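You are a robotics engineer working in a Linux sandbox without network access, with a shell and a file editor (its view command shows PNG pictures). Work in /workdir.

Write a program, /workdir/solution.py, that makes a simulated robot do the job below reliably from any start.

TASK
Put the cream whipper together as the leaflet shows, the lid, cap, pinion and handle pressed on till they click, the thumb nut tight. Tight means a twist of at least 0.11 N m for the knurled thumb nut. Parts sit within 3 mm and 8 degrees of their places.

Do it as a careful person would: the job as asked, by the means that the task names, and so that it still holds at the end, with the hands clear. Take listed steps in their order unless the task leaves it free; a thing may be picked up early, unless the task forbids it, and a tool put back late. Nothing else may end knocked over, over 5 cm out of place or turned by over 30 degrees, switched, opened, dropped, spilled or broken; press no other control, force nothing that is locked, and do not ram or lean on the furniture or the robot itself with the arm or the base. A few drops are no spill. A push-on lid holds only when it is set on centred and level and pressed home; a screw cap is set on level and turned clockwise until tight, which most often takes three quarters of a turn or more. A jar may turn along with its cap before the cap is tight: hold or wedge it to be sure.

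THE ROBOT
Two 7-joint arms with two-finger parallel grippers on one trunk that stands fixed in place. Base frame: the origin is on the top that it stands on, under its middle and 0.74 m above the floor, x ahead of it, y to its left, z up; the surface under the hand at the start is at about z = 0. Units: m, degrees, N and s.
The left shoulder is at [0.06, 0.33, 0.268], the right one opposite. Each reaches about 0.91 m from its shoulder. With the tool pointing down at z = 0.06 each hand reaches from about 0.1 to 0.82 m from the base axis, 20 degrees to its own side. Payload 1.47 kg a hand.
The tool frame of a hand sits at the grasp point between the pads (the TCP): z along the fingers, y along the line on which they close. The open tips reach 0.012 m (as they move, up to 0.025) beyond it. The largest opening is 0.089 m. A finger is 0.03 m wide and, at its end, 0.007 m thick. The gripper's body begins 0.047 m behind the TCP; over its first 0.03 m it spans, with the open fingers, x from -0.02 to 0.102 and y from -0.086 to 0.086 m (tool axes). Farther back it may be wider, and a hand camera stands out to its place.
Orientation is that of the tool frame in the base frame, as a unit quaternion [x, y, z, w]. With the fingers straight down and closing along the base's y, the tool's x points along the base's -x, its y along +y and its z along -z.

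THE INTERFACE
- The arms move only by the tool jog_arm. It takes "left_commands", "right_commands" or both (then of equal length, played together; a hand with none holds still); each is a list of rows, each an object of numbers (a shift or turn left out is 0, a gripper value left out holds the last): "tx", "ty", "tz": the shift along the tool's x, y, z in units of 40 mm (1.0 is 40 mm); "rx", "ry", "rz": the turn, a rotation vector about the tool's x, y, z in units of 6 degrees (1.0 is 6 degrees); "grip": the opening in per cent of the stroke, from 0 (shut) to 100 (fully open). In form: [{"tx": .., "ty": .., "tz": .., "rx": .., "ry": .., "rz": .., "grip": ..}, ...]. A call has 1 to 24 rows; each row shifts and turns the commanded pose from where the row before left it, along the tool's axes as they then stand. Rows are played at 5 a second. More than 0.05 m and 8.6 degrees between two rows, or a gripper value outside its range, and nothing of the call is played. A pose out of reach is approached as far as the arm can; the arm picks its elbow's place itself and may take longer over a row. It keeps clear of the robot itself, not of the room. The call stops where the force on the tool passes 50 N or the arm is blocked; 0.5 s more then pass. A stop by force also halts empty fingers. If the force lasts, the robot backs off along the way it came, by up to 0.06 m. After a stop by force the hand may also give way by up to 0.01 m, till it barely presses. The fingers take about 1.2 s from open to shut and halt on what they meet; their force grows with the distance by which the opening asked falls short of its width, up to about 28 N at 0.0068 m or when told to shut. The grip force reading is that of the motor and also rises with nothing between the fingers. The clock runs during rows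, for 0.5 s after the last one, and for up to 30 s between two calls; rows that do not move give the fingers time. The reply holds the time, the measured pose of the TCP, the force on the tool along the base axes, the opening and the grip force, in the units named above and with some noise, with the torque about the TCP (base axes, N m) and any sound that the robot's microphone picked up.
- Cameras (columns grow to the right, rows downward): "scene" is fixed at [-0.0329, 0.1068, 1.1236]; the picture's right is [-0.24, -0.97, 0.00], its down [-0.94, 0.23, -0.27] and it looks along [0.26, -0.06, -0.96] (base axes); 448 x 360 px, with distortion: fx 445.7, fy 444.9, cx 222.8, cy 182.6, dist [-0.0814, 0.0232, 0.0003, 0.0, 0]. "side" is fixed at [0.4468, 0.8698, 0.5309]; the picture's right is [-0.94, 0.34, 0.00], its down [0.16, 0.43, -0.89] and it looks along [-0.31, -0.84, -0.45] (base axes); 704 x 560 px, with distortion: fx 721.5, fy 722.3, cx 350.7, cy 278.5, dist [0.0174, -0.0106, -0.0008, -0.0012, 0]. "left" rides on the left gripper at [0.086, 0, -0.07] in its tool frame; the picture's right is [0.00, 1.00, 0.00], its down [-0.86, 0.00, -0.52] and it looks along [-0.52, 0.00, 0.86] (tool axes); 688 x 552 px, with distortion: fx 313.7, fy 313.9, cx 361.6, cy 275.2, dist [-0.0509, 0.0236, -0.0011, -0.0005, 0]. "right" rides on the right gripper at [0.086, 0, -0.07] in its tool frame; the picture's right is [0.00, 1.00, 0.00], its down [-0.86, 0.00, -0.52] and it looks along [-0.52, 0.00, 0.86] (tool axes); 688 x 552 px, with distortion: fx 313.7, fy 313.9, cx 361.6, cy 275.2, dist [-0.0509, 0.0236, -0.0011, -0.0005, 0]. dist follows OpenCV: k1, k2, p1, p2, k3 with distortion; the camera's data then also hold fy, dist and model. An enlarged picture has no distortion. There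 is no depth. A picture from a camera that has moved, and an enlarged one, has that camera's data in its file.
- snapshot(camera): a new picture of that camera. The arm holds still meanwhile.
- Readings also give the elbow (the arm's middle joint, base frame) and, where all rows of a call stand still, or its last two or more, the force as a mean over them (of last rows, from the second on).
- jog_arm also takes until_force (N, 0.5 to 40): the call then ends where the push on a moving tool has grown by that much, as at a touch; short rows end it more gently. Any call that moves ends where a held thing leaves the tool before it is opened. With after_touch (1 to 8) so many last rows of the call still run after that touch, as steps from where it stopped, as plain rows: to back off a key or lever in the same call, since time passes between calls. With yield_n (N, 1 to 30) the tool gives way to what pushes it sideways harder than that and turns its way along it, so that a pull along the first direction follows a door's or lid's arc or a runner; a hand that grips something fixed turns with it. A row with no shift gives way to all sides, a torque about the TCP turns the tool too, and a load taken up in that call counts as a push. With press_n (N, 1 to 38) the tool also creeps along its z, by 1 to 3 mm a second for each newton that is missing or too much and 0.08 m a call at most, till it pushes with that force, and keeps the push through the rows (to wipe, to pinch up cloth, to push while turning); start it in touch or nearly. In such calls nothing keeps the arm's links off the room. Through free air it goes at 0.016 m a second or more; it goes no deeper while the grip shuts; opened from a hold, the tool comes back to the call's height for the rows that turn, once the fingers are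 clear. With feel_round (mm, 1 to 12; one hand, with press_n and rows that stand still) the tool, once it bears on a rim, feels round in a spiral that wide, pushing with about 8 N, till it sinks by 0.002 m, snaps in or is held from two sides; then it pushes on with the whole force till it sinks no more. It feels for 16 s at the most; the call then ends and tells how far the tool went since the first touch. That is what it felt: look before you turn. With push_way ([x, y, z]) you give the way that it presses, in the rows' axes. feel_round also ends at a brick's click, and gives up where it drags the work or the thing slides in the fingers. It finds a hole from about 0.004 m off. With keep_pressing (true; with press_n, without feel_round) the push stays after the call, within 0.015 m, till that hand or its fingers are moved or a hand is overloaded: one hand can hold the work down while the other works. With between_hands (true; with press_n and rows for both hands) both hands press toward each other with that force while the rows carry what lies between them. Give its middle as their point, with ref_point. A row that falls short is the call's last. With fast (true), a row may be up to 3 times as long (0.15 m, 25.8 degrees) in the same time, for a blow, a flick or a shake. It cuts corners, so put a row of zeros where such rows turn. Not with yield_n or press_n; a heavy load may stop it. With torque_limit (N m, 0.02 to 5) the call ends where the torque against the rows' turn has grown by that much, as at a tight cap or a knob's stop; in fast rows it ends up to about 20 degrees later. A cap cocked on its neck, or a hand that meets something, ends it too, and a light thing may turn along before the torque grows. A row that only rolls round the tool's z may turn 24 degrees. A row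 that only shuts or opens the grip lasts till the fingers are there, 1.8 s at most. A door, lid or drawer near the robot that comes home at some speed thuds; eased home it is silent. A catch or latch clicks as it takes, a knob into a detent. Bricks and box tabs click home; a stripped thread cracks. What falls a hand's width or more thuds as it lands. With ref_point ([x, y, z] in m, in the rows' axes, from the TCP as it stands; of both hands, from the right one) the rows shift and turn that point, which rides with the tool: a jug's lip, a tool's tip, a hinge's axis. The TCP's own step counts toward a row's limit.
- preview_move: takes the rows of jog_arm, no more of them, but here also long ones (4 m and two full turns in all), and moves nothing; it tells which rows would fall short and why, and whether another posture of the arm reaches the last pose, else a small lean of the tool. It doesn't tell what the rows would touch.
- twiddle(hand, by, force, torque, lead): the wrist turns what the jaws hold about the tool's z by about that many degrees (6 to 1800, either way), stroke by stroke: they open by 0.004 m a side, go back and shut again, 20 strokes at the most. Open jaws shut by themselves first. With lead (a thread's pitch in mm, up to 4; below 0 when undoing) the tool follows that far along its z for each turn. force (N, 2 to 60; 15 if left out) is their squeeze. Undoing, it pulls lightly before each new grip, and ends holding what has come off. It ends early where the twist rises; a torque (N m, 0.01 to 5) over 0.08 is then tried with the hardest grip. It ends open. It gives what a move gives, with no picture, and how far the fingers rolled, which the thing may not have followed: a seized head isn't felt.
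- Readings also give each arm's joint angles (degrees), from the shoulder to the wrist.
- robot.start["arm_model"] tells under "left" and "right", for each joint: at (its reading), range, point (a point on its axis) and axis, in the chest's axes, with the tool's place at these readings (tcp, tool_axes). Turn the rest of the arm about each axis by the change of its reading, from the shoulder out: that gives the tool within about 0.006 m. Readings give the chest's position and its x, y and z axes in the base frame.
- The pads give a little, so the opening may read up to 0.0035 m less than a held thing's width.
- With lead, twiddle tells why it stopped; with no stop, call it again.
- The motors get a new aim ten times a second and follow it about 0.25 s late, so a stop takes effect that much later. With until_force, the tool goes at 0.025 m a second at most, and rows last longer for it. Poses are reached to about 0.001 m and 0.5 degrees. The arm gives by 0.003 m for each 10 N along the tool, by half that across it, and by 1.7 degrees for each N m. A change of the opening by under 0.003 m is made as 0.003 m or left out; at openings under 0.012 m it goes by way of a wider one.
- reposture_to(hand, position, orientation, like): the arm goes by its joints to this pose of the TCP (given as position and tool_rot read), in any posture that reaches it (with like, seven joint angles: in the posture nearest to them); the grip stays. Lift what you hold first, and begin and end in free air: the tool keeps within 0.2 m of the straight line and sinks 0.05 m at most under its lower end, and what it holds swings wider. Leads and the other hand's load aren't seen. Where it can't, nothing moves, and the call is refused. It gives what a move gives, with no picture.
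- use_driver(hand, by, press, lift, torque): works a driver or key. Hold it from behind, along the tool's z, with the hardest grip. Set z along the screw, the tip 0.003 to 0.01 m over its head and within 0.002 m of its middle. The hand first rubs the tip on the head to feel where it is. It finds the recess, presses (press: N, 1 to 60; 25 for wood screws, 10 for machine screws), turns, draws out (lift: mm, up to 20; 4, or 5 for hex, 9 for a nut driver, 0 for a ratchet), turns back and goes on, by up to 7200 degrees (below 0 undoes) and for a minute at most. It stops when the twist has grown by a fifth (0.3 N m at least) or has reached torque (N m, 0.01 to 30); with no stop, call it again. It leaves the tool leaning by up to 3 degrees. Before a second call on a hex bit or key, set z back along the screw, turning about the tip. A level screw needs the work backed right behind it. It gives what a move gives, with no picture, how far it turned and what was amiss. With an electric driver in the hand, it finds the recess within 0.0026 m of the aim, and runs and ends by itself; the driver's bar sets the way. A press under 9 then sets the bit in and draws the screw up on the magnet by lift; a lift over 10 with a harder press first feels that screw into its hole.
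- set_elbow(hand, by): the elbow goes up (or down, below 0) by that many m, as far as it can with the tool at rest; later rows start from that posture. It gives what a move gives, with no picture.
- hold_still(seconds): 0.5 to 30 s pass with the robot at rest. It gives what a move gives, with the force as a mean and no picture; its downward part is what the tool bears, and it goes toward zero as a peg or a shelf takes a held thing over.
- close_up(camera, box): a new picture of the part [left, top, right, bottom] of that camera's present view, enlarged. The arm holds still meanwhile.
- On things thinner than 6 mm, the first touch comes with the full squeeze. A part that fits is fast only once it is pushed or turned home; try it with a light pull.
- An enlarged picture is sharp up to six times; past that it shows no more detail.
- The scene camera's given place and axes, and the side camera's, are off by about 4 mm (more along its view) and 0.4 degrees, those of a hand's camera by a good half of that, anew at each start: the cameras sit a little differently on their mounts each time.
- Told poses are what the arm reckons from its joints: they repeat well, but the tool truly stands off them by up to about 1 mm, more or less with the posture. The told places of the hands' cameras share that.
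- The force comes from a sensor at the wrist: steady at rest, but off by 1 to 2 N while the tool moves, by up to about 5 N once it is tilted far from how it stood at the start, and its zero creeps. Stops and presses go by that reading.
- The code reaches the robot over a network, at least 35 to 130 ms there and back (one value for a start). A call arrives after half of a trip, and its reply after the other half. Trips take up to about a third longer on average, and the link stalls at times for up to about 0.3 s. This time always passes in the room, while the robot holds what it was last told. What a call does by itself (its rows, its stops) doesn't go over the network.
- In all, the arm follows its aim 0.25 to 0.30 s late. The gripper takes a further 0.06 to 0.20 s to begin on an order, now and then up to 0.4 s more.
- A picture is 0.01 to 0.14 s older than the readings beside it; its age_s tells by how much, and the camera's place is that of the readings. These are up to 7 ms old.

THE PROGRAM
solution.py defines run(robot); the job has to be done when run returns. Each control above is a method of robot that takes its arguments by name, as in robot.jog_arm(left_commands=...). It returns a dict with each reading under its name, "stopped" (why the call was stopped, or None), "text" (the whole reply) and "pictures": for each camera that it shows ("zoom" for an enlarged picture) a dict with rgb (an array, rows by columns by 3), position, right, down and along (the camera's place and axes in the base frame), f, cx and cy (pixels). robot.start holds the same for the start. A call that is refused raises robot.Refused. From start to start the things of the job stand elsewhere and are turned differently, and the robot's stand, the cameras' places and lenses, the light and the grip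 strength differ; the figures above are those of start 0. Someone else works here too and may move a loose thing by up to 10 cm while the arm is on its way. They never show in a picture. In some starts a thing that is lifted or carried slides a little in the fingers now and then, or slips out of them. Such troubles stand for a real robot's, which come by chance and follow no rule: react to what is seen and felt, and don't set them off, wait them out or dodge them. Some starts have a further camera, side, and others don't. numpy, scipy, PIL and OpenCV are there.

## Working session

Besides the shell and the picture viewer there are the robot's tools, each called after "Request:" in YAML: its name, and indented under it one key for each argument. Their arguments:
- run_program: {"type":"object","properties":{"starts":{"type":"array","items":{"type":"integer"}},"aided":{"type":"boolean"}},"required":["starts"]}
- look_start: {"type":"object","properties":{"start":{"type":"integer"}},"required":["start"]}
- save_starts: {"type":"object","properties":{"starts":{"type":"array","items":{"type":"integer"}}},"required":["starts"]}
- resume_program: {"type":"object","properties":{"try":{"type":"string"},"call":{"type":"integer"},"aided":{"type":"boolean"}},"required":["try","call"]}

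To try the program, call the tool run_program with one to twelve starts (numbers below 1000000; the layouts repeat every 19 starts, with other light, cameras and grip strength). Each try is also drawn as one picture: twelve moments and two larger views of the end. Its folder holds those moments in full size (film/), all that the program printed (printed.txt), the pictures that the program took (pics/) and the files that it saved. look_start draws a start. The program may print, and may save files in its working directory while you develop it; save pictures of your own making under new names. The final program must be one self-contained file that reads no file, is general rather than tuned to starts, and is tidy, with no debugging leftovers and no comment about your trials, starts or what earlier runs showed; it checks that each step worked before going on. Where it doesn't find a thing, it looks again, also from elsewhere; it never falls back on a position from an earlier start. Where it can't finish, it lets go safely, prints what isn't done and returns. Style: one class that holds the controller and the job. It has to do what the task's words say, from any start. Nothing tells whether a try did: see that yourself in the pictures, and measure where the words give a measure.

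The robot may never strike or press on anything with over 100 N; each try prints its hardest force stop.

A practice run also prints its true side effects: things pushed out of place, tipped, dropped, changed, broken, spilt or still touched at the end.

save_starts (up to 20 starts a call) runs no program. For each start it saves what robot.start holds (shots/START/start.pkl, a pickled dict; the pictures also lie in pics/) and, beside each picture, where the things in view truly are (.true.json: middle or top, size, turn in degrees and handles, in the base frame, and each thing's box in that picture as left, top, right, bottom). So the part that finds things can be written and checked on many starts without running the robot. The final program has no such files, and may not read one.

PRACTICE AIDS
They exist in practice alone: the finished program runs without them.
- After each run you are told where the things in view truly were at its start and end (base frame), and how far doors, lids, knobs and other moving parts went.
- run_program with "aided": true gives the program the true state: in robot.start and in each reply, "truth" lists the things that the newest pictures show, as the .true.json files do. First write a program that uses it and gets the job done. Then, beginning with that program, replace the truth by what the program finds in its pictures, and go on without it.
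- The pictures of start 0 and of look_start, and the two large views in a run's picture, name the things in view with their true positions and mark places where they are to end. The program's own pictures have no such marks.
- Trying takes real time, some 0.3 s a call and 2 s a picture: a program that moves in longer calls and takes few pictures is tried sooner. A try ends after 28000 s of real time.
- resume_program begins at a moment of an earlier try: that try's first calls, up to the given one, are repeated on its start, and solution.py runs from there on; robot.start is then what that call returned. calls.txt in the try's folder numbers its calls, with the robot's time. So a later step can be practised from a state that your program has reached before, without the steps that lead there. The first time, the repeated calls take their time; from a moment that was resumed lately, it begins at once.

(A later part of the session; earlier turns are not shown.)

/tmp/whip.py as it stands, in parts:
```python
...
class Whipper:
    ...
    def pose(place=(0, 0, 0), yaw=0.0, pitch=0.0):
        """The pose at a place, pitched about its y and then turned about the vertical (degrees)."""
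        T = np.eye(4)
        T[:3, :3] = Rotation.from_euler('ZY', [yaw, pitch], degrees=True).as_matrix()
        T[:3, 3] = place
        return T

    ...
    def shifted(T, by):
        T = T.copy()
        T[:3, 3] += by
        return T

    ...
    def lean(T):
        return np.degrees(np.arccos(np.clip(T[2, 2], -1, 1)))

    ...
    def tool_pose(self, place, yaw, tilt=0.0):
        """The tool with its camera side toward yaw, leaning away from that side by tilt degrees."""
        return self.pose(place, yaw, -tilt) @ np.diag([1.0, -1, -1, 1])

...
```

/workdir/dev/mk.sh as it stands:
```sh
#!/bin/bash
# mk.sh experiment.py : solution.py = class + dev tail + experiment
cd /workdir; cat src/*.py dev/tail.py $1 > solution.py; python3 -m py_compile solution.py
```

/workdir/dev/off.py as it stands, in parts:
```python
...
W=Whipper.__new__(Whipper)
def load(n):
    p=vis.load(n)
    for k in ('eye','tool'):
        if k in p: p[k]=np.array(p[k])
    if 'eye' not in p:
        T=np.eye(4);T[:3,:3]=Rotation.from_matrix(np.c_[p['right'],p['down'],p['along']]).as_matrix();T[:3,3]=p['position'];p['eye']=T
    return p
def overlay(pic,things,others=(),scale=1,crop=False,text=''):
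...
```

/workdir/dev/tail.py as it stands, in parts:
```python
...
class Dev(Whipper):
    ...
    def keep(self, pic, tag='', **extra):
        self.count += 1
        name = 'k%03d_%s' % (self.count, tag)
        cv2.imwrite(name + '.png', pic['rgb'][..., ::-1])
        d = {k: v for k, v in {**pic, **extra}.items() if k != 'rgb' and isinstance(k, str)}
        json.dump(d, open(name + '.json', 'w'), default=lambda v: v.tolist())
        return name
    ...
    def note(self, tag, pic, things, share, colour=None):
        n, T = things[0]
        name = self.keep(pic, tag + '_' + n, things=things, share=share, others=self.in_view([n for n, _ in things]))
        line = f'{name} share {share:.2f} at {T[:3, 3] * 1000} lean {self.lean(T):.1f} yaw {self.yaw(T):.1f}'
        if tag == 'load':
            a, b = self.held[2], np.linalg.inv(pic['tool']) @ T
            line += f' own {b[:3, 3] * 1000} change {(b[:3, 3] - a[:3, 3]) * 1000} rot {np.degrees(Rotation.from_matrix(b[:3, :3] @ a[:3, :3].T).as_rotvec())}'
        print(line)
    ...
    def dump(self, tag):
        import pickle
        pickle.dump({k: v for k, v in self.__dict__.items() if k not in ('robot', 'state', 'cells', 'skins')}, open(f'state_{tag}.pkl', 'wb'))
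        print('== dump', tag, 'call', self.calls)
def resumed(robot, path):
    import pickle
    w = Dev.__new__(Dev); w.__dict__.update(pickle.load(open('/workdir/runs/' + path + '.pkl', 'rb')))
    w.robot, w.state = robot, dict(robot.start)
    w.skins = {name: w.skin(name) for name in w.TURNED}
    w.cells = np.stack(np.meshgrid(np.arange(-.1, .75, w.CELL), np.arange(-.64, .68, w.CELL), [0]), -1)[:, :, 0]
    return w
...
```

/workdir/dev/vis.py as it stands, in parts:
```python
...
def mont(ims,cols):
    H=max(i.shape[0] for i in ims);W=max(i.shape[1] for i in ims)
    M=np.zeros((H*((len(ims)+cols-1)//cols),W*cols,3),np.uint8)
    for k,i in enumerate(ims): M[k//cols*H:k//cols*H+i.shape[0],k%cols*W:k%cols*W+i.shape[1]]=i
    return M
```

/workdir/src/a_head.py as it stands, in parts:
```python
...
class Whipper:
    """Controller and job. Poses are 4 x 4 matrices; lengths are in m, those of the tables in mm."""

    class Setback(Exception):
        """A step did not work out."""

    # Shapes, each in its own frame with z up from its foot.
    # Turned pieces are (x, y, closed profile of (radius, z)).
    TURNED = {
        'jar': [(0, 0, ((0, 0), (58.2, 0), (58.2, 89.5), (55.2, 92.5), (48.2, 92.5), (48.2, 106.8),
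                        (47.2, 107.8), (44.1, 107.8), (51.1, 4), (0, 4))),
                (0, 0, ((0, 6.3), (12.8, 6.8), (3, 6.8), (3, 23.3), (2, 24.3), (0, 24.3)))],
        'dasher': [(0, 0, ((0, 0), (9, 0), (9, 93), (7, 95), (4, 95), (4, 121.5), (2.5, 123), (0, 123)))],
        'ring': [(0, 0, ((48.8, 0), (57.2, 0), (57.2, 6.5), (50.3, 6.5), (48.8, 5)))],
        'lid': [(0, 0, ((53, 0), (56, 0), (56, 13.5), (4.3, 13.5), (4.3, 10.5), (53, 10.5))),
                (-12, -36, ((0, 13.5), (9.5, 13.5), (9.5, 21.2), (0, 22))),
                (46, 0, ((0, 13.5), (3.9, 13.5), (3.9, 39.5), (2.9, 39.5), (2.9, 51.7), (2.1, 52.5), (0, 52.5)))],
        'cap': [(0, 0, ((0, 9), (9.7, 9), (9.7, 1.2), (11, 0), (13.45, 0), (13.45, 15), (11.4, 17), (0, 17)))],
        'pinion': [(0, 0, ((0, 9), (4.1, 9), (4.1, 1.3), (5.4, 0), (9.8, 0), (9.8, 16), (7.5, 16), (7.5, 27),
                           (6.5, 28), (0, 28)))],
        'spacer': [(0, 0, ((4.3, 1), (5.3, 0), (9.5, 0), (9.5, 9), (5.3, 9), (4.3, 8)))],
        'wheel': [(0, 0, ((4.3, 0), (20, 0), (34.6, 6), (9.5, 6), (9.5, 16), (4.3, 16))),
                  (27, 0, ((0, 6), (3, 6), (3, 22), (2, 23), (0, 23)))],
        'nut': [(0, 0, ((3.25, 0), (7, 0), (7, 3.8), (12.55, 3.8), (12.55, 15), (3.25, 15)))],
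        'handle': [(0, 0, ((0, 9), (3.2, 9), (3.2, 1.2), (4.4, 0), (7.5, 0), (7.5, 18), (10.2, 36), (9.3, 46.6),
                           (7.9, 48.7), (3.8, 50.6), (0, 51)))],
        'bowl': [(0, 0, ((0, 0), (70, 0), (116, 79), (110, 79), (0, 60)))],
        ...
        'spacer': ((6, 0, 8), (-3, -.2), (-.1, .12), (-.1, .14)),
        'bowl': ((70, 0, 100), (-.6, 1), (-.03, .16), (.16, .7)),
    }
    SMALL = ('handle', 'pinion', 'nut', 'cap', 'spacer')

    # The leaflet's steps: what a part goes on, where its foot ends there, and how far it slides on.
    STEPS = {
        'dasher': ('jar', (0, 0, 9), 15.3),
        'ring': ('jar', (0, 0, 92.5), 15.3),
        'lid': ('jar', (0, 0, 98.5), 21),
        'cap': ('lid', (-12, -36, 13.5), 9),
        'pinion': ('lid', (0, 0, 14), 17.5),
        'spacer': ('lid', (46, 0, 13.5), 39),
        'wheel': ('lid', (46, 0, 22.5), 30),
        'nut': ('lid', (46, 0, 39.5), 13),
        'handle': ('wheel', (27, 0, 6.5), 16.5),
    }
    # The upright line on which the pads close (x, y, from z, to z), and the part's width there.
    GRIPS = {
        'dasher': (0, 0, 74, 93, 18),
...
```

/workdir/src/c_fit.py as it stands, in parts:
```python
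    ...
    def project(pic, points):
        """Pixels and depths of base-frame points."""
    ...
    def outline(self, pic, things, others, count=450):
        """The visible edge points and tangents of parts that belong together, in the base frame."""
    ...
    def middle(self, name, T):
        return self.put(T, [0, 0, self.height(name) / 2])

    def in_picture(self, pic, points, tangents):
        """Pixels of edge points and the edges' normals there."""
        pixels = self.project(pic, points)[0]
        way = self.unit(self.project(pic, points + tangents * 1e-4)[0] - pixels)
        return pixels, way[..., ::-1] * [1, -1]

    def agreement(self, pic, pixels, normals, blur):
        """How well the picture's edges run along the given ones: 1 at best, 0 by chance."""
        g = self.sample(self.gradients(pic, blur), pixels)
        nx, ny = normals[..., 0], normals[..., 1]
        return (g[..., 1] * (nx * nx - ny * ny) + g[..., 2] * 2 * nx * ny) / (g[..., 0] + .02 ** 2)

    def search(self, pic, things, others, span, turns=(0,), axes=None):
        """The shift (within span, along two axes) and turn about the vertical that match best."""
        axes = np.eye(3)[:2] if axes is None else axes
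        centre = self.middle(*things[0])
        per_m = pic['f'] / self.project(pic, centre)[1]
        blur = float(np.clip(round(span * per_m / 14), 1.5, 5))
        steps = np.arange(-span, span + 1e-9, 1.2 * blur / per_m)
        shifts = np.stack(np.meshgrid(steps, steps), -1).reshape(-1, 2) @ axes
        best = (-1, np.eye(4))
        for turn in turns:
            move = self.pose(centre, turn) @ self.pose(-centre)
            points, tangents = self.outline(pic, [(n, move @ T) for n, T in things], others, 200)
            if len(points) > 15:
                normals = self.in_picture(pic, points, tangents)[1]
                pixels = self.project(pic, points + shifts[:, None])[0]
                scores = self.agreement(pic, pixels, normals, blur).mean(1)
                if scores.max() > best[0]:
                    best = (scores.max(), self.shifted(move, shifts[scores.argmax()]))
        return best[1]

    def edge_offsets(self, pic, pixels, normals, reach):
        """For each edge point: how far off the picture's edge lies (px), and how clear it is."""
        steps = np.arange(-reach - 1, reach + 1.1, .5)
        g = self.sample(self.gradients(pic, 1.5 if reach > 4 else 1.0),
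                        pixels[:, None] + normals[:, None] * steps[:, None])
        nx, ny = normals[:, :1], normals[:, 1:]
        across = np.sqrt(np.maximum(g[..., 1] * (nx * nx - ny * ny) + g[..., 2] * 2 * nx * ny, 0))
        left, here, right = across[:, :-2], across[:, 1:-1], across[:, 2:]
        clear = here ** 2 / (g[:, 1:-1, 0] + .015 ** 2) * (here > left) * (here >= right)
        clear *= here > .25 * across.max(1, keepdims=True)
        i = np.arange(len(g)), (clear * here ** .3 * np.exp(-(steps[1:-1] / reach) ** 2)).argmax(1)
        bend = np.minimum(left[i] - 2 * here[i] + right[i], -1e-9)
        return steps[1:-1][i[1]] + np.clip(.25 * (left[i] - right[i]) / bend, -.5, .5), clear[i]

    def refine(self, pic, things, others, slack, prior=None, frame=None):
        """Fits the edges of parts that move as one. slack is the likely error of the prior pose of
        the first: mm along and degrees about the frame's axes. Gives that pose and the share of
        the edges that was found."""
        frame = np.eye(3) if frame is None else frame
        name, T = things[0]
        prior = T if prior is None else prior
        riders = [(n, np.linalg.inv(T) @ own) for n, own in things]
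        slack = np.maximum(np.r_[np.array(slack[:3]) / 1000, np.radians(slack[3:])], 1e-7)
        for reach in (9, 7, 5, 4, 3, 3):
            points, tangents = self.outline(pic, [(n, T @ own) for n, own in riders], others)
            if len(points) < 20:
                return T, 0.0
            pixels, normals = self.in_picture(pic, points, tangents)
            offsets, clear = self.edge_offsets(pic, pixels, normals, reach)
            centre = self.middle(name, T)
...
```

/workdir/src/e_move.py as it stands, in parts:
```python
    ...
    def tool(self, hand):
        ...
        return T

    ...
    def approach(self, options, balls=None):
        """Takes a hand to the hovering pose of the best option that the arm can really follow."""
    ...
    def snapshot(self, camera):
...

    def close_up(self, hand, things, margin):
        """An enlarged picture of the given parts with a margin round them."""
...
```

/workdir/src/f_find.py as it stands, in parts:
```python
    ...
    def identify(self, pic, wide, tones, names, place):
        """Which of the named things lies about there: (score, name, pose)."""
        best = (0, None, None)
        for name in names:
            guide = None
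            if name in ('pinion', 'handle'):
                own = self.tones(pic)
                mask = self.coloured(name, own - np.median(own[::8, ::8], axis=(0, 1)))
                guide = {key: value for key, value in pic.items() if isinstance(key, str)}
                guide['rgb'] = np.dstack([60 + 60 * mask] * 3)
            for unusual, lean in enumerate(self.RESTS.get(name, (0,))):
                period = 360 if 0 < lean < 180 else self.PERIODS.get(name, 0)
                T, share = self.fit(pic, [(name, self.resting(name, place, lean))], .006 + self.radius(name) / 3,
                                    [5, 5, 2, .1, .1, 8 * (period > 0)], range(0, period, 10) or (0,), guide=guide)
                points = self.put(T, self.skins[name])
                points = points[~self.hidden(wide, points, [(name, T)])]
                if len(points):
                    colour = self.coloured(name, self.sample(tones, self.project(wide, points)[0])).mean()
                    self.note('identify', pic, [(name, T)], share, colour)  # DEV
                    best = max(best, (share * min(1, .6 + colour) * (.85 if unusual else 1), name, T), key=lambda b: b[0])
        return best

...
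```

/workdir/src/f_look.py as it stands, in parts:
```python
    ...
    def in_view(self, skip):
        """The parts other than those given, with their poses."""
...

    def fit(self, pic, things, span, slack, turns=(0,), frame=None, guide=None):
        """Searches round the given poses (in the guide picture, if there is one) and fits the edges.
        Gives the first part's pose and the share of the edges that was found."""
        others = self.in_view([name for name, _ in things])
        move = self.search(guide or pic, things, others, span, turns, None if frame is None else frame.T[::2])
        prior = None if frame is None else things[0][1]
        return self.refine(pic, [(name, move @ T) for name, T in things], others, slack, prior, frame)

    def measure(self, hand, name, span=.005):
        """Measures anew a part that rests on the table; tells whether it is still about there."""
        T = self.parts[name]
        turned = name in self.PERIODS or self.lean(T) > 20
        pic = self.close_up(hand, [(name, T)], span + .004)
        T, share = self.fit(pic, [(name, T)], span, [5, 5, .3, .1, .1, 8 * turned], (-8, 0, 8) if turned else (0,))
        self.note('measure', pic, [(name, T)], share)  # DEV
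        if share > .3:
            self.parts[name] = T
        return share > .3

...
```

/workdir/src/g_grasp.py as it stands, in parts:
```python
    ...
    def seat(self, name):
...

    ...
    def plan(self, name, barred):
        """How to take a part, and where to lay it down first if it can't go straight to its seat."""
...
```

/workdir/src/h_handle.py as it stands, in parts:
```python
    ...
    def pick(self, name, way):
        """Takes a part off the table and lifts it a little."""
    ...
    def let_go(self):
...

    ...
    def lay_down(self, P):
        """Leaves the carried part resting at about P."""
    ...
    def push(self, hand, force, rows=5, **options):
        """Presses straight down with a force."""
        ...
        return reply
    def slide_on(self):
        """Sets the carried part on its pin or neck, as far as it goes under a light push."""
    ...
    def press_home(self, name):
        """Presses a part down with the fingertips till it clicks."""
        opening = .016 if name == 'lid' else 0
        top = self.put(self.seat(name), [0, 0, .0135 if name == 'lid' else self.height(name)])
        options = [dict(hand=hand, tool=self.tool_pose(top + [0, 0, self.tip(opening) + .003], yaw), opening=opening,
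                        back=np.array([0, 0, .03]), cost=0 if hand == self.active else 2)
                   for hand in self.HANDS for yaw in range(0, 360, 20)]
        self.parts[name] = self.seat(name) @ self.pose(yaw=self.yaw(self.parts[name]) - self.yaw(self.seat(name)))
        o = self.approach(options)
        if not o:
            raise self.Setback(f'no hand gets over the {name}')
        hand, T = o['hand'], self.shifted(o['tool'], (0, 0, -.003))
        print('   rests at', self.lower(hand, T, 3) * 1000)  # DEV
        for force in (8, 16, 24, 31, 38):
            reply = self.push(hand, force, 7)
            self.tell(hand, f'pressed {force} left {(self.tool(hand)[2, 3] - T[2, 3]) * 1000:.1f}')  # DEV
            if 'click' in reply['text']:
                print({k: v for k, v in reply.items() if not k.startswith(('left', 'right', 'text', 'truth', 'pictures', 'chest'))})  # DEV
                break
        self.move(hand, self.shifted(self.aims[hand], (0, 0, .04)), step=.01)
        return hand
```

```bash
cd /workdir && d=$(ls -d runs/* | tail -1); grep -v calibrat $d/log.txt | cut -c1-300 | sed -n '/dump ring/,$p'; tail -1 $d/calls.txt
```

```text
== dump ring call 82
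k019_measure_ring share 0.94 at [449.75 382.89   0.58] lean 0.1 yaw -99.0
  gripped ring off [ 0.03  0.07 -0.13] tilt 0 l t 127.0 F [0.4, 0.0, 0.2] M [0.0, 0.03, -0.01] w 0.0099
k020_load_ring share 0.84 at [448.01 382.39  40.21] lean 0.1 yaw -98.9 own [  0.02 -52.3   27.96] change [-0.   -0.3  -0.11] rot [ 0.08 -0.09 -0.  ]
k021_load_ring share 0.85 at [282.96  -7.37 120.33] lean 0.3 yaw -44.3 own [  0.02 -52.29  27.98] change [-0.    0.01  0.01] rot [-0.04  0.04  0.  ]
k022_whipper_jar share 0.54 at [284.2   -6.02   0.29] lean 0.1 yaw -44.0
  lined up ring miss [-0.33  0.15 18.56] aim-off [-0.35  0.11 -0.31] tilt 0 l t 138.2 F [0.2, 0.3, -0.3] M [-0.05, 0.04, 0.0] w 0.0099
   > 102 jog_arm 139.8 ['stopped in row 5 (left hand): touch']
  touch ring miss [ 0.18  0.4  13.86] aim-off [0. 0. 0.] tilt 0 l t 139.8 F [0.1, 0.4, 1.0] M [0.04, -0.01, 0.0] w 0.0099
k024_seated_ring share 0.87 at [283.19  -7.04  94.51] lean 0.2 yaw -44.0
  seated off [-0.93 -0.93  1.72]
== dump lid call 107
k025_measure_lid share 0.88 at [ 333.22 -195.75   -0.32] lean 0.0 yaw -13.6
  gripped lid off [ 0.07  0.19 -0.49] tilt 0 l t 156.0 F [0.4, -0.6, 0.2] M [-0.08, 0.02, 0.04] w 0.014
k026_load_lid share 0.83 at [ 332.47 -195.59   39.63] lean 0.2 yaw -13.5 own [-6.17 38.4  51.64] change [ 0.76 -0.6  -0.14] rot [-0.06 -0.14 -0.  ]
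k027_load_lid share 0.82 at [283.31  -7.88 131.12] lean 0.1 yaw -44.0 own [-6.18 38.37 51.6 ] change [-0.01 -0.04 -0.04] rot [ 0.05 -0.1   0.04]
k028_whipper_jar share 0.44 at [284.23  -6.25   0.43] lean 0.0 yaw -44.0
  lined up lid miss [-0.49 -0.56 23.99] aim-off [-0.42 -0.42 -0.57] tilt 0 l t 165.8 F [-0.3, 0.3, -2.3] M [0.01, -0.01, 0.01] w 0.014
   > 127 jog_arm 168.4 ['stopped in row 10 (left hand): touch']
  touch lid miss [-0.39 -0.06  4.69] aim-off [0. 0. 0.] tilt 0 l t 168.4 F [0.2, 0.8, -2.5] M [-0.05, 0.08, 0.0] w 0.014
   > 128 jog_arm 185.7 ['the left tool went since the first touch: [0.0, 0.0021, 0.0003]']
  felt lid miss [-0.24  0.58  5.79] aim-off [0. 0. 0.] tilt 1 l t 185.7 F [-0.9, -5.5, 6.2] M [-0.32, 0.02, -0.11] w 0.014
k030_seated_lid share 0.85 at [283.21  -6.35 103.42] lean 0.1 yaw -44.6
  seated off [-0.99 -0.06  4.49]
   > 139 jog_arm 199.4 ['stopped in row 14 (left hand): touch']
   rests at 5.252215955148159
  pressed 8 left 5.2 l t 201.5 F [-0.5, 1.6, 7.8] M [0.06, 0.02, 0.01] w 0.0155
  pressed 16 left 5.2 l t 203.5 F [-4.3, 5.5, 16.6] M [0.18, 0.08, 0.01] w 0.0155
  pressed 24 left 5.1 l t 205.6 F [-5.4, 8.1, 24.1] M [0.25, 0.13, 0.01] w 0.016
   > 143 jog_arm 207.6 ['heard: snap']
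  pressed 31 left 4.2 l t 207.6 F [-9.3, 11.5, 31.2] M [0.38, 0.15, 0.05] w 0.016
  pressed 38 left 4.1 l t 209.7 F [-11.4, 14.1, 37.9] M [0.5, 0.18, 0.08] w 0.0164
== dump cap call 145
k031_measure_cap share 0.70 at [485.35 -28.14   0.04] lean 0.0 yaw 151.0
  gripped cap off [ 0.28  0.21 -0.26] tilt 0 r t 230.6 F [-0.3, -0.2, 0.1] M [0.01, -0.04, 0.01] w 0.0267
k032_load_cap share 0.80 at [484.79 -28.36  39.97] lean 0.1 yaw 150.9 own [ 0.39 -0.07 29.17] change [ 0.11 -0.07  0.31] rot [ 0.06 -0.07  0.  ]
k033_load_cap share 0.78 at [251.82 -22.92 133.38] lean 0.2 yaw 56.1 own [ 0.36 -0.05 29.22] change [-0.03  0.02  0.05] rot [-0.02  0.02 -0.  ]
k034_whipper_lid share 0.48 at [283.97  -7.57  99.65] lean 0.1 yaw -43.6
  lined up cap miss [ 0.29  0.44 13.38] aim-off [0.38 0.36 0.88] tilt 0 r t 243.5 F [-0.5, 0.6, 0.2] M [-0.09, -0.07, 0.0] w 0.0267
   > 166 jog_arm 244.9 ['stopped in row 4 (right hand): touch']
  touch cap miss [-0.01  0.94 10.38] aim-off [0. 0. 0.] tilt 0 r t 244.9 F [-0.7, 0.5, 0.4] M [-0.05, -0.01, 0.01] w 0.0267
   > 167 jog_arm 247.2 ['the right tool went since the first touch: [-0.0003, -0.0003, -0.0056]', 'stopped in row 5 (right hand): it sank and bears again, or is held from two sides; the commanded pose is now the measured one']
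  felt cap miss [0.2  0.98 4.48] aim-off [0. 0. 0.] tilt 0 r t 247.2 F [-0.5, 0.2, 0.9] M [-0.07, -0.03, 0.0] w 0.0267
k036_seated_cap share 0.71 at [251.07 -24.36 117.62] lean 0.1 yaw 56.4
  seated off [0.59 1.03 4.42]
   > 178 jog_arm 262.6 ['stopped in row 15 (right hand): touch']
   rests at 4.398741352511948
  pressed 8 left 4.3 r t 264.6 F [-2.1, -2.9, 7.3] M [-0.09, 0.04, 0.01] w 0.0
  pressed 16 left 4.1 r t 266.7 F [-4.5, -6.9, 16.2] M [-0.22, 0.13, 0.02] w 0.0
   > 181 jog_arm 268.7 ['heard: snap']
  pressed 24 left 3.1 r t 268.7 F [-6.4, -7.7, 21.9] M [-0.25, 0.18, 0.02] w 0.0
  pressed 31 left 3.0 r t 270.7 F [-8.9, -11.3, 30.5] M [-0.35, 0.24, 0.02] w 0.0
  pressed 38 left 2.9 r t 272.8 F [-11.2, -15.5, 39.3] M [-0.44, 0.3, 0.04] w 0.0
== dump end call 184
184 274.4 s jog_arm
```

```bash
cd /workdir && python3 - <<'E'
s=open('src/a_head.py').read()
s=s.replace("'ring': ('jar', (0, 0, 92.5), 15.3)","'ring': ('jar', (0, 0, 94.2), 14)")
s=s.replace("'lid': ('jar', (0, 0, 98.5), 21)","'lid': ('jar', (0, 0, 102.4), 19.5)")
s=s.replace("'pinion': ('lid', (0, 0, 14), 17.5)","'pinion': ('lid', (0, 0, 14), 15.7)")
open('src/a_head.py','w').write(s)
s=open('src/h_handle.py').read()
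s=s.replace("if 'click' in reply['text']:","if 'snap' in reply['text']:")
s=s.replace("reply = self.push(hand, force, 7)","reply = self.push(hand, force, 7, yield_n=2)")
open('src/h_handle.py','w').write(s)
E
cat > dev/e12.py <<'E'
def run(robot):
    w = resumed(robot, '017_start8/state_end')
    w.aims['right'] = w.tool('right')
    for n in ('ring', 'lid', 'cap'):
        P = w.seat(n); P[:3, :3] = w.parts[n][:3, :3]; w.parts[n] = P
    c = w.parts['jar'][:3, 3]
    o = w.approach([dict(hand='right', tool=w.tool_pose(c + [0, 0, .07], yaw, -60) @ w.pose((0, 0, -.13)), opening=.089, back=np.zeros(3), cost=0) for yaw in range(0, 360, 20)])
    if o: w.keep(w.close_up('right', [('jar', w.parts['jar']), ('lid', w.parts['lid'])], .005), 'side', things=list(w.parts.items()))
    for name in list(w.STEPS)[4:7]:
        w.dump(name)
        while True:
            way, P = w.plan(name, w.barred)
            w.pick(name, way)
            if P is None: break
            w.lay_down(P)
        goal = w.slide_on(); hand = w.held[0]
        w.keep(w.snapshot(hand), 'down')
        w.let_go()
        pic = w.close_up(hand, [(name, goal)], .012)
        P, share = w.fit(pic, [(name, goal)], .004, [1, 1, 5, 3, 3, 5 * (name in w.PERIODS)])
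        w.note('seated', pic, [(name, P)], share); print('  seated off', (P - goal)[:3, 3] * 1000)
        w.parts[name] = goal
        if name in ('lid', 'cap', 'pinion', 'handle'): w.press_home(name)
        w.built.append(name)
    w.dump('end')
E
dev/mk.sh dev/e12.py
```

```text
(no output)
```

Request:
resume_program:
  try: "017_start8"
  call: 184
  aided: true

```text
start 8: the program crashed; ended at 325 s after 30 calls; force stops 0; side effects: none; picture: runs/018_start8/film.png
truly, at the start (base frame, m): whipper jar middle [0.284, -0.006, 0.055], turned -44.0 degrees; wooden dasher middle [0.398, 0.198, 0.062], turned -161.0 degrees; rubber sealing ring middle [0.45, 0.383, 0.004], turned -99.0 degrees; black spacer middle [0.492, -0.295, 0.005], turned -62.0 degrees; crank wheel middle [0.367, -0.367, 0.012], turned 160.0 degrees; whipper lid middle [0.333, -0.195, 0.028], turned -14.0 degrees; strainer cap middle [0.485, -0.028, 0.009], turned 151.0 degrees; brass pinion middle [0.225, 0.259, 0.01], turned 97.0 degrees; knurled thumb nut middle [0.208, -0.186, 0.008], turned 2.0 degrees; crank handle middle [0.247, 0.155, 0.009], turned 133.0 degrees; whipper leaflet middle [0.66, 0.184, 0.133], turned -93.0 degrees
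truly, at the end (base frame, m): whipper jar middle [0.284, -0.006, 0.055], turned -45.0 degrees; wooden dasher middle [0.284, -0.006, 0.071], turned 116.0 degrees; rubber sealing ring middle [0.283, -0.007, 0.098], turned -45.0 degrees; black spacer middle [0.492, -0.295, 0.005], turned -62.0 degrees; crank wheel middle [0.367, -0.367, 0.012], turned 160.0 degrees; whipper lid middle [0.284, -0.006, 0.13], turned -45.0 degrees; strainer cap middle [0.25, -0.023, 0.125], turned 56.0 degrees; brass pinion middle [0.436, -0.144, 0.014], turned -132.0 degrees; knurled thumb nut middle [0.208, -0.186, 0.008], turned 2.0 degrees; crank handle middle [0.247, 0.155, 0.009], turned 133.0 degrees; cream pancheon middle [0.682, -0.41, 0.04], turned -90.0 degrees; whipper leaflet middle [0.66, 0.184, 0.133], turned -93.0 degrees
Traceback (most recent call last):
  File "solution.py", line 1320, in run
    w.lay_down(P)
    ~~~~~~~~~~^^^
  File "solution.py", line 1180, in lay_down
    raise self.Setback(f'the {name} has not stayed where it was put', name)
<run_path>.Whipper.Setback: ('the pinion has not stayed where it was put', 'pinion')
```

```bash
cd /workdir && d=$(ls -d runs/* | tail -1); cat $d/log.txt | cut -c1-300; tail -1 $d/calls.txt
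```

```text
== dump pinion call 190
k038_measure_pinion share 0.68 at [226.13 244.23   9.84] lean 90.0 yaw 96.4
  gripped pinion off [-0.23 -0.55 -0.06] tilt 55 l t 305.4 F [-0.4, 0.2, 0.2] M [-0.01, -0.01, 0.03] w 0.0192
k039_load_pinion share 0.66 at [221.69 268.29  36.34] lean 90.2 yaw 96.8 own [-3.87 -0.8  27.89] change [ 0.07 -0.8   0.28] rot [ 0.25  0.19 -0.  ]
k040_load_pinion share 0.77 at [ 437.61 -143.77   45.67] lean 14.5 yaw 59.8 own [-3.98 -0.78 28.03] change [-0.11  0.02  0.13] rot [ 0.2   0.25 -0.  ]
   > 210 jog_arm 320.9 ['stopped in row 5 (left hand): touch']
  laid pinion short 0.0026166884325009186 lean 14 tilt 21 l t 320.9 F [-0.6, 0.7, 1.0] M [-0.04, -0.04, -0.02] w 0.0192
k041_measure_pinion share 0.25 at [ 434.21 -144.89    0.04] lean 0.0 yaw 59.9
214 324.8 s close_up
```

```bash
cd /workdir && cat > dev/ov.py <<'E'
# ov.py out cols scale files... : overlays of the noted fits
from off import *
out,cols,sc=sys.argv[1],int(sys.argv[2]),float(sys.argv[3]); ims=[]
for f in sys.argv[4:]:
    p=load(f); th=[(n,np.array(T)) for n,T in p.get('things',[])]; ot=[(n,np.array(T)) for n,T in p.get('others',[])]
    tag='/'.join(f.split('/')[-2:])[:-4]+(' %.2f'%p['share'] if 'share' in p else '')
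    if th: im=overlay(p,th,ot,1,text=tag)
    else:
        im=cv2.rotate(p['rgb'][...,::-1].copy(),cv2.ROTATE_180); cv2.putText(im,tag,(3,14),0,.45,(0,255,255),1)
    ims.append(cv2.resize(im,None,fx=sc,fy=sc,interpolation=cv2.INTER_AREA))
cv2.imwrite(out,vis.mont(ims,cols))
E
python3 dev/ov.py v/a.png 2 1 runs/018_start8/k037*.png runs/018_start8/k039*.png runs/018_start8/k04[01]*.png
```

```text
(no output)
```

View /workdir/v/a.png

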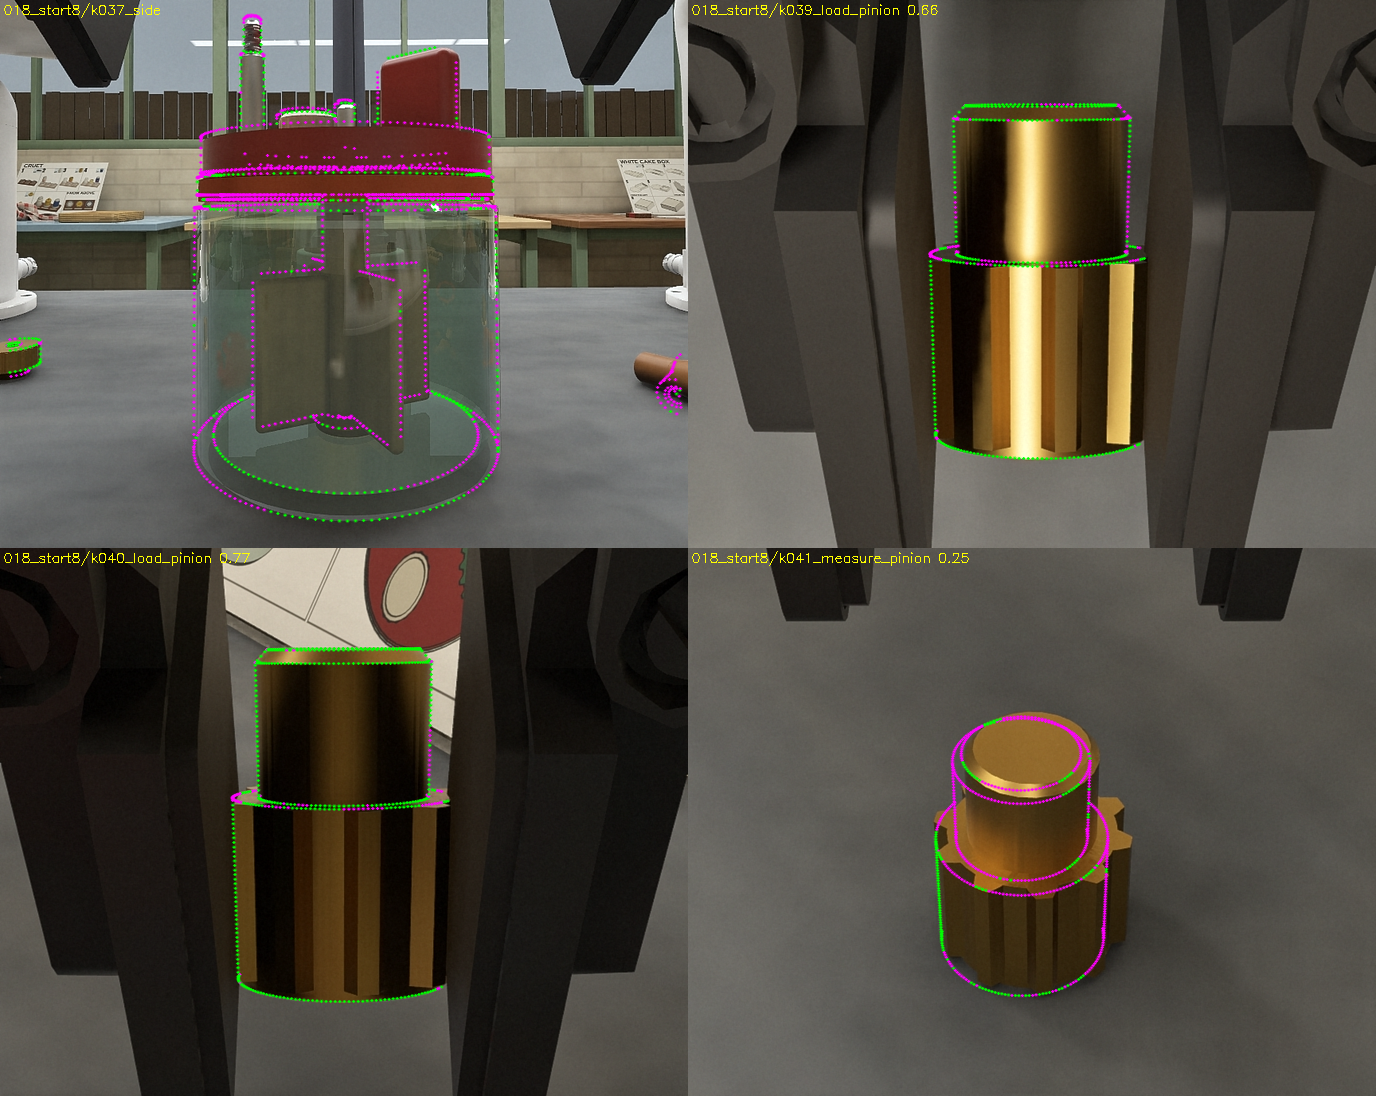

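```bash
cd /workdir && python3 - <<'E'
s=open('src/a_head.py').read()
s=s.replace("(5.4, 0), (9.8, 0), (9.8, 16), (7.5, 16)","(5.4, 0), (10.9, 0), (10.9, 16), (7.5, 16)")
s=s.replace("(58.2, 89.5), (55.2, 92.5), (48.2, 92.5)","(58.2, 90.5), (55.2, 93.7), (48.2, 93.7)")
open('src/a_head.py','w').write(s)
E
cat > dev/refit.py <<'E'
# refit.py span files : repeats measure-type fits
from off import *
W.parts={};W.held=None
for f in sys.argv[2:]:
    p=load(f); th=[(n,np.array(T)) for n,T in p['things']]; W.parts={n:np.array(T) for n,T in p['others']}
    T,sh=W.fit(p,th,float(sys.argv[1]),[5,5,.7,.1,.1,3*(th[0][0] in W.PERIODS or W.lean(th[0][1])>20)])
    print(f[-40:],round(p['share'],2),'->',round(sh,2),(T-th[0][1])[:3,3]*1e3)
E
python3 dev/refit.py .012 runs/018_start8/k0{38,41}*.png; python3 dev/refit.py .005 runs/01[567]_start8/k*whipper_jar*.png;  dev/mk.sh dev/e12.py
```

```text
runs/018_start8/k038_measure_pinion.png 0.68 -> 0.34 [2.15 0.48 0.  ]
runs/018_start8/k041_measure_pinion.png 0.25 -> 0.58 [ 1.62  0.55 -0.23]
runs/015_start8/k016_whipper_jar.png 0.58 -> 0.55 [ 0.03 -0.04 -0.03]
runs/015_start8/k022_whipper_jar.png 0.0 -> 0.0 [0. 0. 0.]
runs/016_start8/k016_whipper_jar.png 0.59 -> 0.56 [-0.04  0.01 -0.02]
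runs/017_start8/k016_whipper_jar.png 0.6 -> 0.57 [ 0.   -0.02 -0.02]
runs/017_start8/k022_whipper_jar.png 0.54 -> 0.48 [ 0.02 -0.1   0.04]
runs/017_start8/k028_whipper_jar.png 0.44 -> 0.45 [-0.    0.05  0.11]
```

```bash
cd /workdir && python3 dev/ov.py v/a.png 3 .8 runs/018_start8/k038*.png runs/017_start8/k028*.png runs/017_start8/k034*.png; python3 - <<'E'
import cv2,numpy as np,glob
a=cv2.imread('/workdir/v/a.png')
fs=sorted(glob.glob('/workdir/runs/014_start*/k*zoom_pinion.png'))[:6]
b=np.hstack([cv2.resize(cv2.imread(f)[126:426,194:494],(275,275)) for f in fs])
cv2.imwrite('/workdir/v/a.png',np.vstack([a[:,:1650],b]))
E
```

```text
(no output)
```

View /workdir/v/a.png

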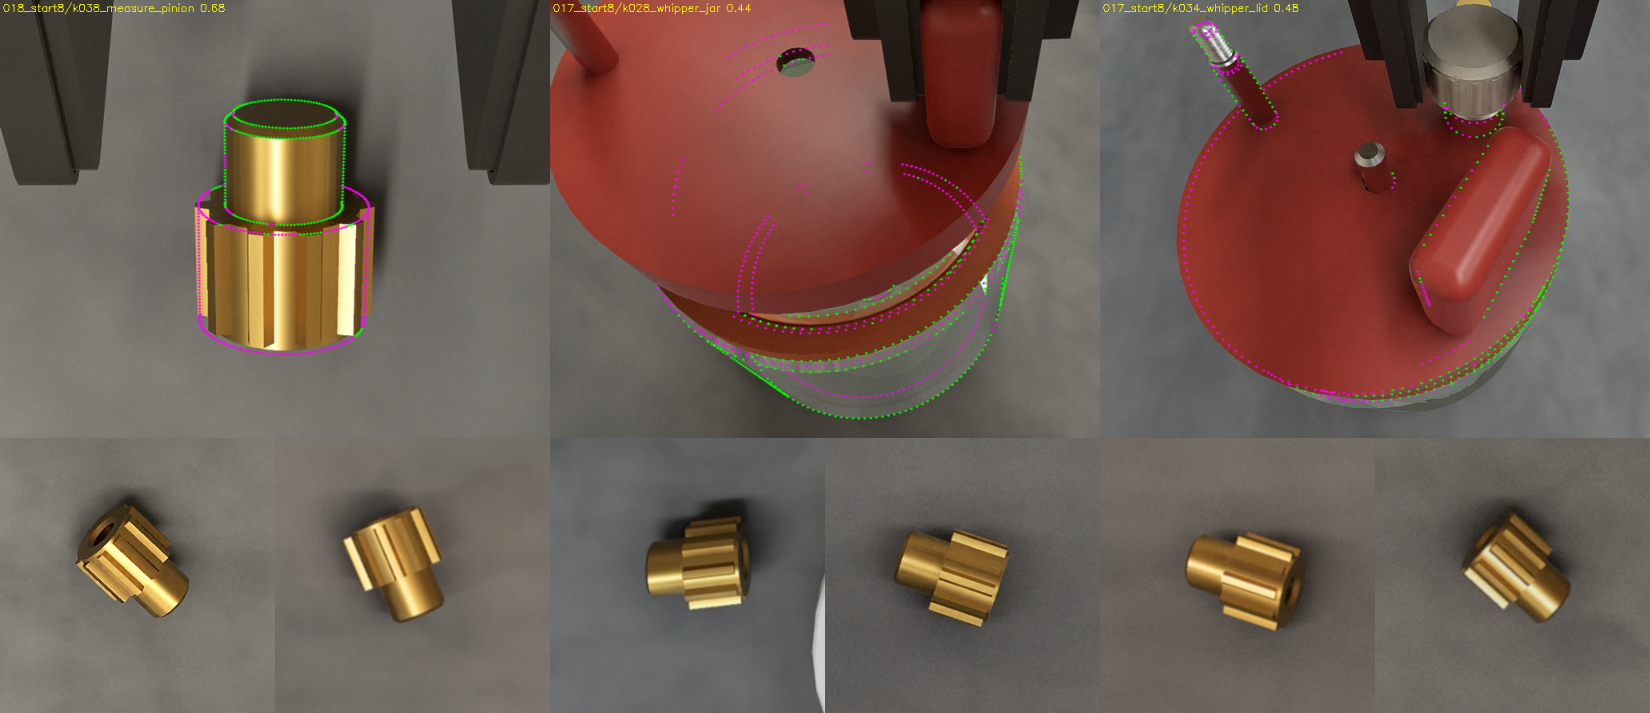

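```bash
cd /workdir && python3 - <<'E'
s=open('src/a_head.py').read()
s=s.replace("(10.9, 0), (10.9, 16)","(9.8, 0), (9.8, 16)")
s=s.replace("(4.3, 10.5), (53, 10.5)","(4.3, 6), (53, 6)")
open('src/a_head.py','w').write(s)
s=open('src/c_fit.py').read()
a=s.index("    def search(")
b=s.index("    def edge_offsets(")
s=s[:a]+'''    def search(self, pic, things, others, span, turns=(0,), axes=None):
        """The few shifts (within span, along two axes) and turns about the vertical that match best."""
        axes = np.eye(3)[:2] if axes is None else axes
        centre = self.middle(*things[0])
        per_m = pic['f'] / max(self.project(pic, centre)[1], .03)
        blur = float(np.clip(round(span * per_m / 14), 1.5, 5))
        stride = 1.2 * blur / per_m
        steps = np.arange(-span, span + 1e-9, stride)
        shifts = np.stack(np.meshgrid(steps, steps), -1) @ axes
        peaks = []
        for turn in turns:
            move = self.pose(centre, turn) @ self.pose(-centre)
            points, tangents = self.outline(pic, [(n, move @ T) for n, T in things], others, 200)
            if len(points) > 15:
                normals = self.in_picture(pic, points, tangents)[1]
                pixels = self.project(pic, points + shifts[:, :, None])[0]
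                scores = np.float32(self.agreement(pic, pixels, normals, blur).mean(-1))
                top = scores >= cv2.dilate(scores, np.ones((3, 3)))
                peaks += [(score, shift, turn, move) for score, shift in zip(scores[top], shifts[top])]
        found = []
        for _, shift, turn, move in sorted(peaks, key=lambda peak: -peak[0])[:40]:
            if all(np.linalg.norm(shift - s) > 1.9 * stride or abs(turn - t) > 25 for s, t, _ in found):
                found.append((shift, turn, self.shifted(move, shift)))
        return [move for *_, move in found[:4]]

'''+s[b:]
open('src/c_fit.py','w').write(s)
s=open('src/f_look.py').read()
a=s.index("    def fit(")
b=s.index("    def measure(")
s=s[:a]+'''    def fit(self, pic, things, span, slack, turns=(0,), frame=None):
        """Searches round the given poses and fits the edges. Gives the first part's pose and the share
        of the edges that was found."""
        others = self.in_view([name for name, _ in things])
        best = things[0][1], 0.0
        for move in self.search(pic, things, others, span, turns, None if frame is None else frame.T[::2]):
            found = self.refine(pic, [(name, move @ T) for name, T in things], others, slack, None, frame)
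            best = max(best, found, key=lambda fitted: fitted[1])
            if best[1] > .75:
                break
        return best

'''+s[b:]
open('src/f_look.py','w').write(s)
s=open('src/f_find.py').read()
a=s.index("            guide = None")
b=s.index("            for unusual")
s=s[:a]+s[b:]
s=s.replace(", guide=guide)",")")
open('src/f_find.py','w').write(s)
E
export OMP_NUM_THREADS=1 OPENBLAS_NUM_THREADS=1; python3 dev/refit.py .012 runs/018_start8/k0{38,41}*.png; python3 dev/refit.py .005 runs/017_start8/k*whipper_jar*.png; time python3 dev/t_ident.py | cut -c1-260
```

```text
runs/018_start8/k038_measure_pinion.png 0.68 -> 0.63 [ 0.35 -0.12 -0.4 ]
runs/018_start8/k041_measure_pinion.png 0.25 -> 0.63 [ 1.85  0.84 -0.52]
runs/017_start8/k016_whipper_jar.png 0.6 -> 0.57 [ 0.   -0.02 -0.02]
runs/017_start8/k022_whipper_jar.png 0.54 -> 0.48 [ 0.02 -0.1   0.04]
runs/017_start8/k028_whipper_jar.png 0.44 -> 0.48 [-0.    0.05  0.07]
jar 14 nospot ['22/k007_', '26/k006_'] scores [0.18 0.55 0.55 0.56 0.56 0.58 0.58 0.59 0.6  0.61 0.62 0.64] err 8.8 spoterr 30.0 t 0.3
   BAD ('jar', 'runs/014_start21/k007_zoom_jar.png', 'jar', [(0.18, 'jar', 0)], np.float64(8.767882534175804), np.float64(-57.999999966675034), 0.2257988452911377, np.float32(0.8473755), np.float64(30.083217912982594))
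lid 17 nospot [] scores [0.64 0.78 0.79 0.81 0.81 0.82 0.83 0.85 0.85 0.86 0.86 0.87 0.88 0.88 0.88 0.88 0.89] err 4.1 spoterr 7.0 t 0.7
   BAD ('lid', 'runs/014_start28/k014_zoom_lid.png', 'lid', [(0.64, 'lid', 0)], np.float64(2.1242629052428144), np.float64(-4.180366122520326), 0.9199771881103516, np.float32(0.9546788), np.float64(3.6055512754645083))
ring 10 nospot [] scores [0.89 0.91 0.92 0.93 0.93 0.93 0.94 0.94 0.95 0.96] err 5.2 spoterr 6.0 t 0.1
wheel 14 nospot [] scores [0.52 0.61 0.61 0.62 0.62 0.62 0.63 0.63 0.63 0.63 0.64 0.64 0.64 0.64] err 3.3 spoterr 6.0 t 0.4
dasher 14 nospot ['23/k003_'] scores [0.72 0.85 0.85 0.86 0.86 0.86 0.87 0.87 0.87 0.88 0.88 0.89 0.89] err 5.2 spoterr 14.0 t 0.2
handle 11 nospot [] scores [0.6  0.89 0.9  0.92 0.93 0.93 0.93 0.95 0.95 0.95 0.95] err 5.2 spoterr 12.0 t 2.5
    second [(0.38, 'nut', 0), (0.4, 'nut', 0), (0.43, 'pinion', 90), (0.44, 'pinion', 90)]
pinion 14 nospot ['23/k018_'] scores [0.55 0.56 0.61 0.61 0.67 0.67 0.68 0.69 0.7  0.71 0.73 0.73 0.76] err 4.3 spoterr 5.0 t 2.4
    second [(0.41, 'nut', 90), (0.41, 'nut', 90), (0.41, 'nut', 90), (0.48, 'nut', 90)]
nut 16 nospot ['23/k010_', '23/k019_', '26/k013_'] scores [0.77 0.77 0.77 0.77 0.77 0.78 0.78 0.78 0.79 0.79 0.82 0.82 0.87] err 3.5 spoterr 5.0 t 2.3
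    second [(0.42, 'nut', 180), (0.44, 'nut', 180), (0.44, 'nut', 180), (0.48, 'nut', 180)]
cap 15 nospot [] scores [0.68 0.69 0.72 0.73 0.76 0.77 0.77 0.78 0.78 0.79 0.8  0.81 0.82 0.83 0.83] err 5.3 spoterr 7.0 t 2.3
    second [(0.45, 'cap', 180), (0.46, 'cap', 180), (0.49, 'cap', 180), (0.5, 'cap', 180)]
spacer 17 nospot [] scores [0.71 0.76 0.76 0.79 0.8  0.81 0.83 0.84 0.84 0.84 0.84 0.85 0.85 0.88 0.88 0.89 0.91] err 5.0 spoterr 6.0 t 2.3
    second [(0.31, 'handle', 0), (0.31, 'pinion', 180), (0.32, 'pinion', 180), (0.34, 'spacer', 90)]
real	2m5.140s
user	3m19.854s
sys	0m2.792s
```

```bash
cd /workdir && python3 - <<'E'
s=open('src/f_look.py').read()
a=s.index("        best = things[0][1], 0.0")
b=s.index("    def measure(")
s=s[:a]+'''        best = self.refine(pic, things, others, slack, frame)
        if best[1] < .75:
            for move in self.search(pic, things, others, span, turns, None if frame is None else frame.T[::2]):
                found = self.refine(pic, [(name, move @ T) for name, T in things], others, slack, frame)
                best = found if found[1] > best[1] + .02 else best
                if best[1] > .75:
                    break
        return best

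'''+s[b:]
open('src/f_look.py','w').write(s)
s=open('src/c_fit.py').read()
s=s.replace("slack, prior=None, frame=None):","slack, frame=None):")
s=s.replace("slack is the likely error of the prior pose of\n        the first:","slack is the likely error of the given pose of\n        the first:")
s=s.replace("        prior = T if prior is None else prior\n","        prior = T\n")
open('src/c_fit.py','w').write(s)
s=open('dev/e12.py').read()
a=s.index("    c = w.parts['jar']"); b=s.index("    for name in list(w.STEPS)")
s=s[:a]+s[b:]
open('dev/e12.py','w').write(s)
E
dev/mk.sh dev/e12.py
```

```text
(no output)
```

Request:
resume_program:
  try: "017_start8"
  call: 184
  aided: true

```text
start 8: the program ran to its end; ended at 475 s after 112 calls; force stops 0; side effects: none; picture: runs/019_start8/film.png
truly, at the start (base frame, m): whipper jar middle [0.284, -0.006, 0.055], turned -44.0 degrees; wooden dasher middle [0.398, 0.198, 0.062], turned -161.0 degrees; rubber sealing ring middle [0.45, 0.383, 0.004], turned -99.0 degrees; black spacer middle [0.492, -0.295, 0.005], turned -62.0 degrees; crank wheel middle [0.367, -0.367, 0.012], turned 160.0 degrees; whipper lid middle [0.333, -0.195, 0.028], turned -14.0 degrees; strainer cap middle [0.485, -0.028, 0.009], turned 151.0 degrees; brass pinion middle [0.225, 0.259, 0.01], turned 97.0 degrees; knurled thumb nut middle [0.208, -0.186, 0.008], turned 2.0 degrees; crank handle middle [0.247, 0.155, 0.009], turned 133.0 degrees; whipper leaflet middle [0.66, 0.184, 0.133], turned -93.0 degrees
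truly, at the end (base frame, m): whipper jar middle [0.287, -0.006, 0.055], turned -53.0 degrees; wooden dasher middle [0.287, -0.006, 0.071], turned 108.0 degrees; rubber sealing ring middle [0.287, -0.006, 0.098], turned -53.0 degrees; crank wheel middle [0.315, -0.043, 0.137], turned -47.0 degrees; whipper lid middle [0.287, -0.006, 0.13], turned -53.0 degrees; strainer cap middle [0.251, -0.018, 0.125], turned 48.0 degrees; brass pinion middle [0.287, -0.006, 0.131], turned -54.0 degrees; knurled thumb nut middle [0.208, -0.186, 0.008], turned 2.0 degrees; crank handle middle [0.247, 0.155, 0.009], turned 133.0 degrees; whipper leaflet middle [0.66, 0.184, 0.133], turned -93.0 degrees
```

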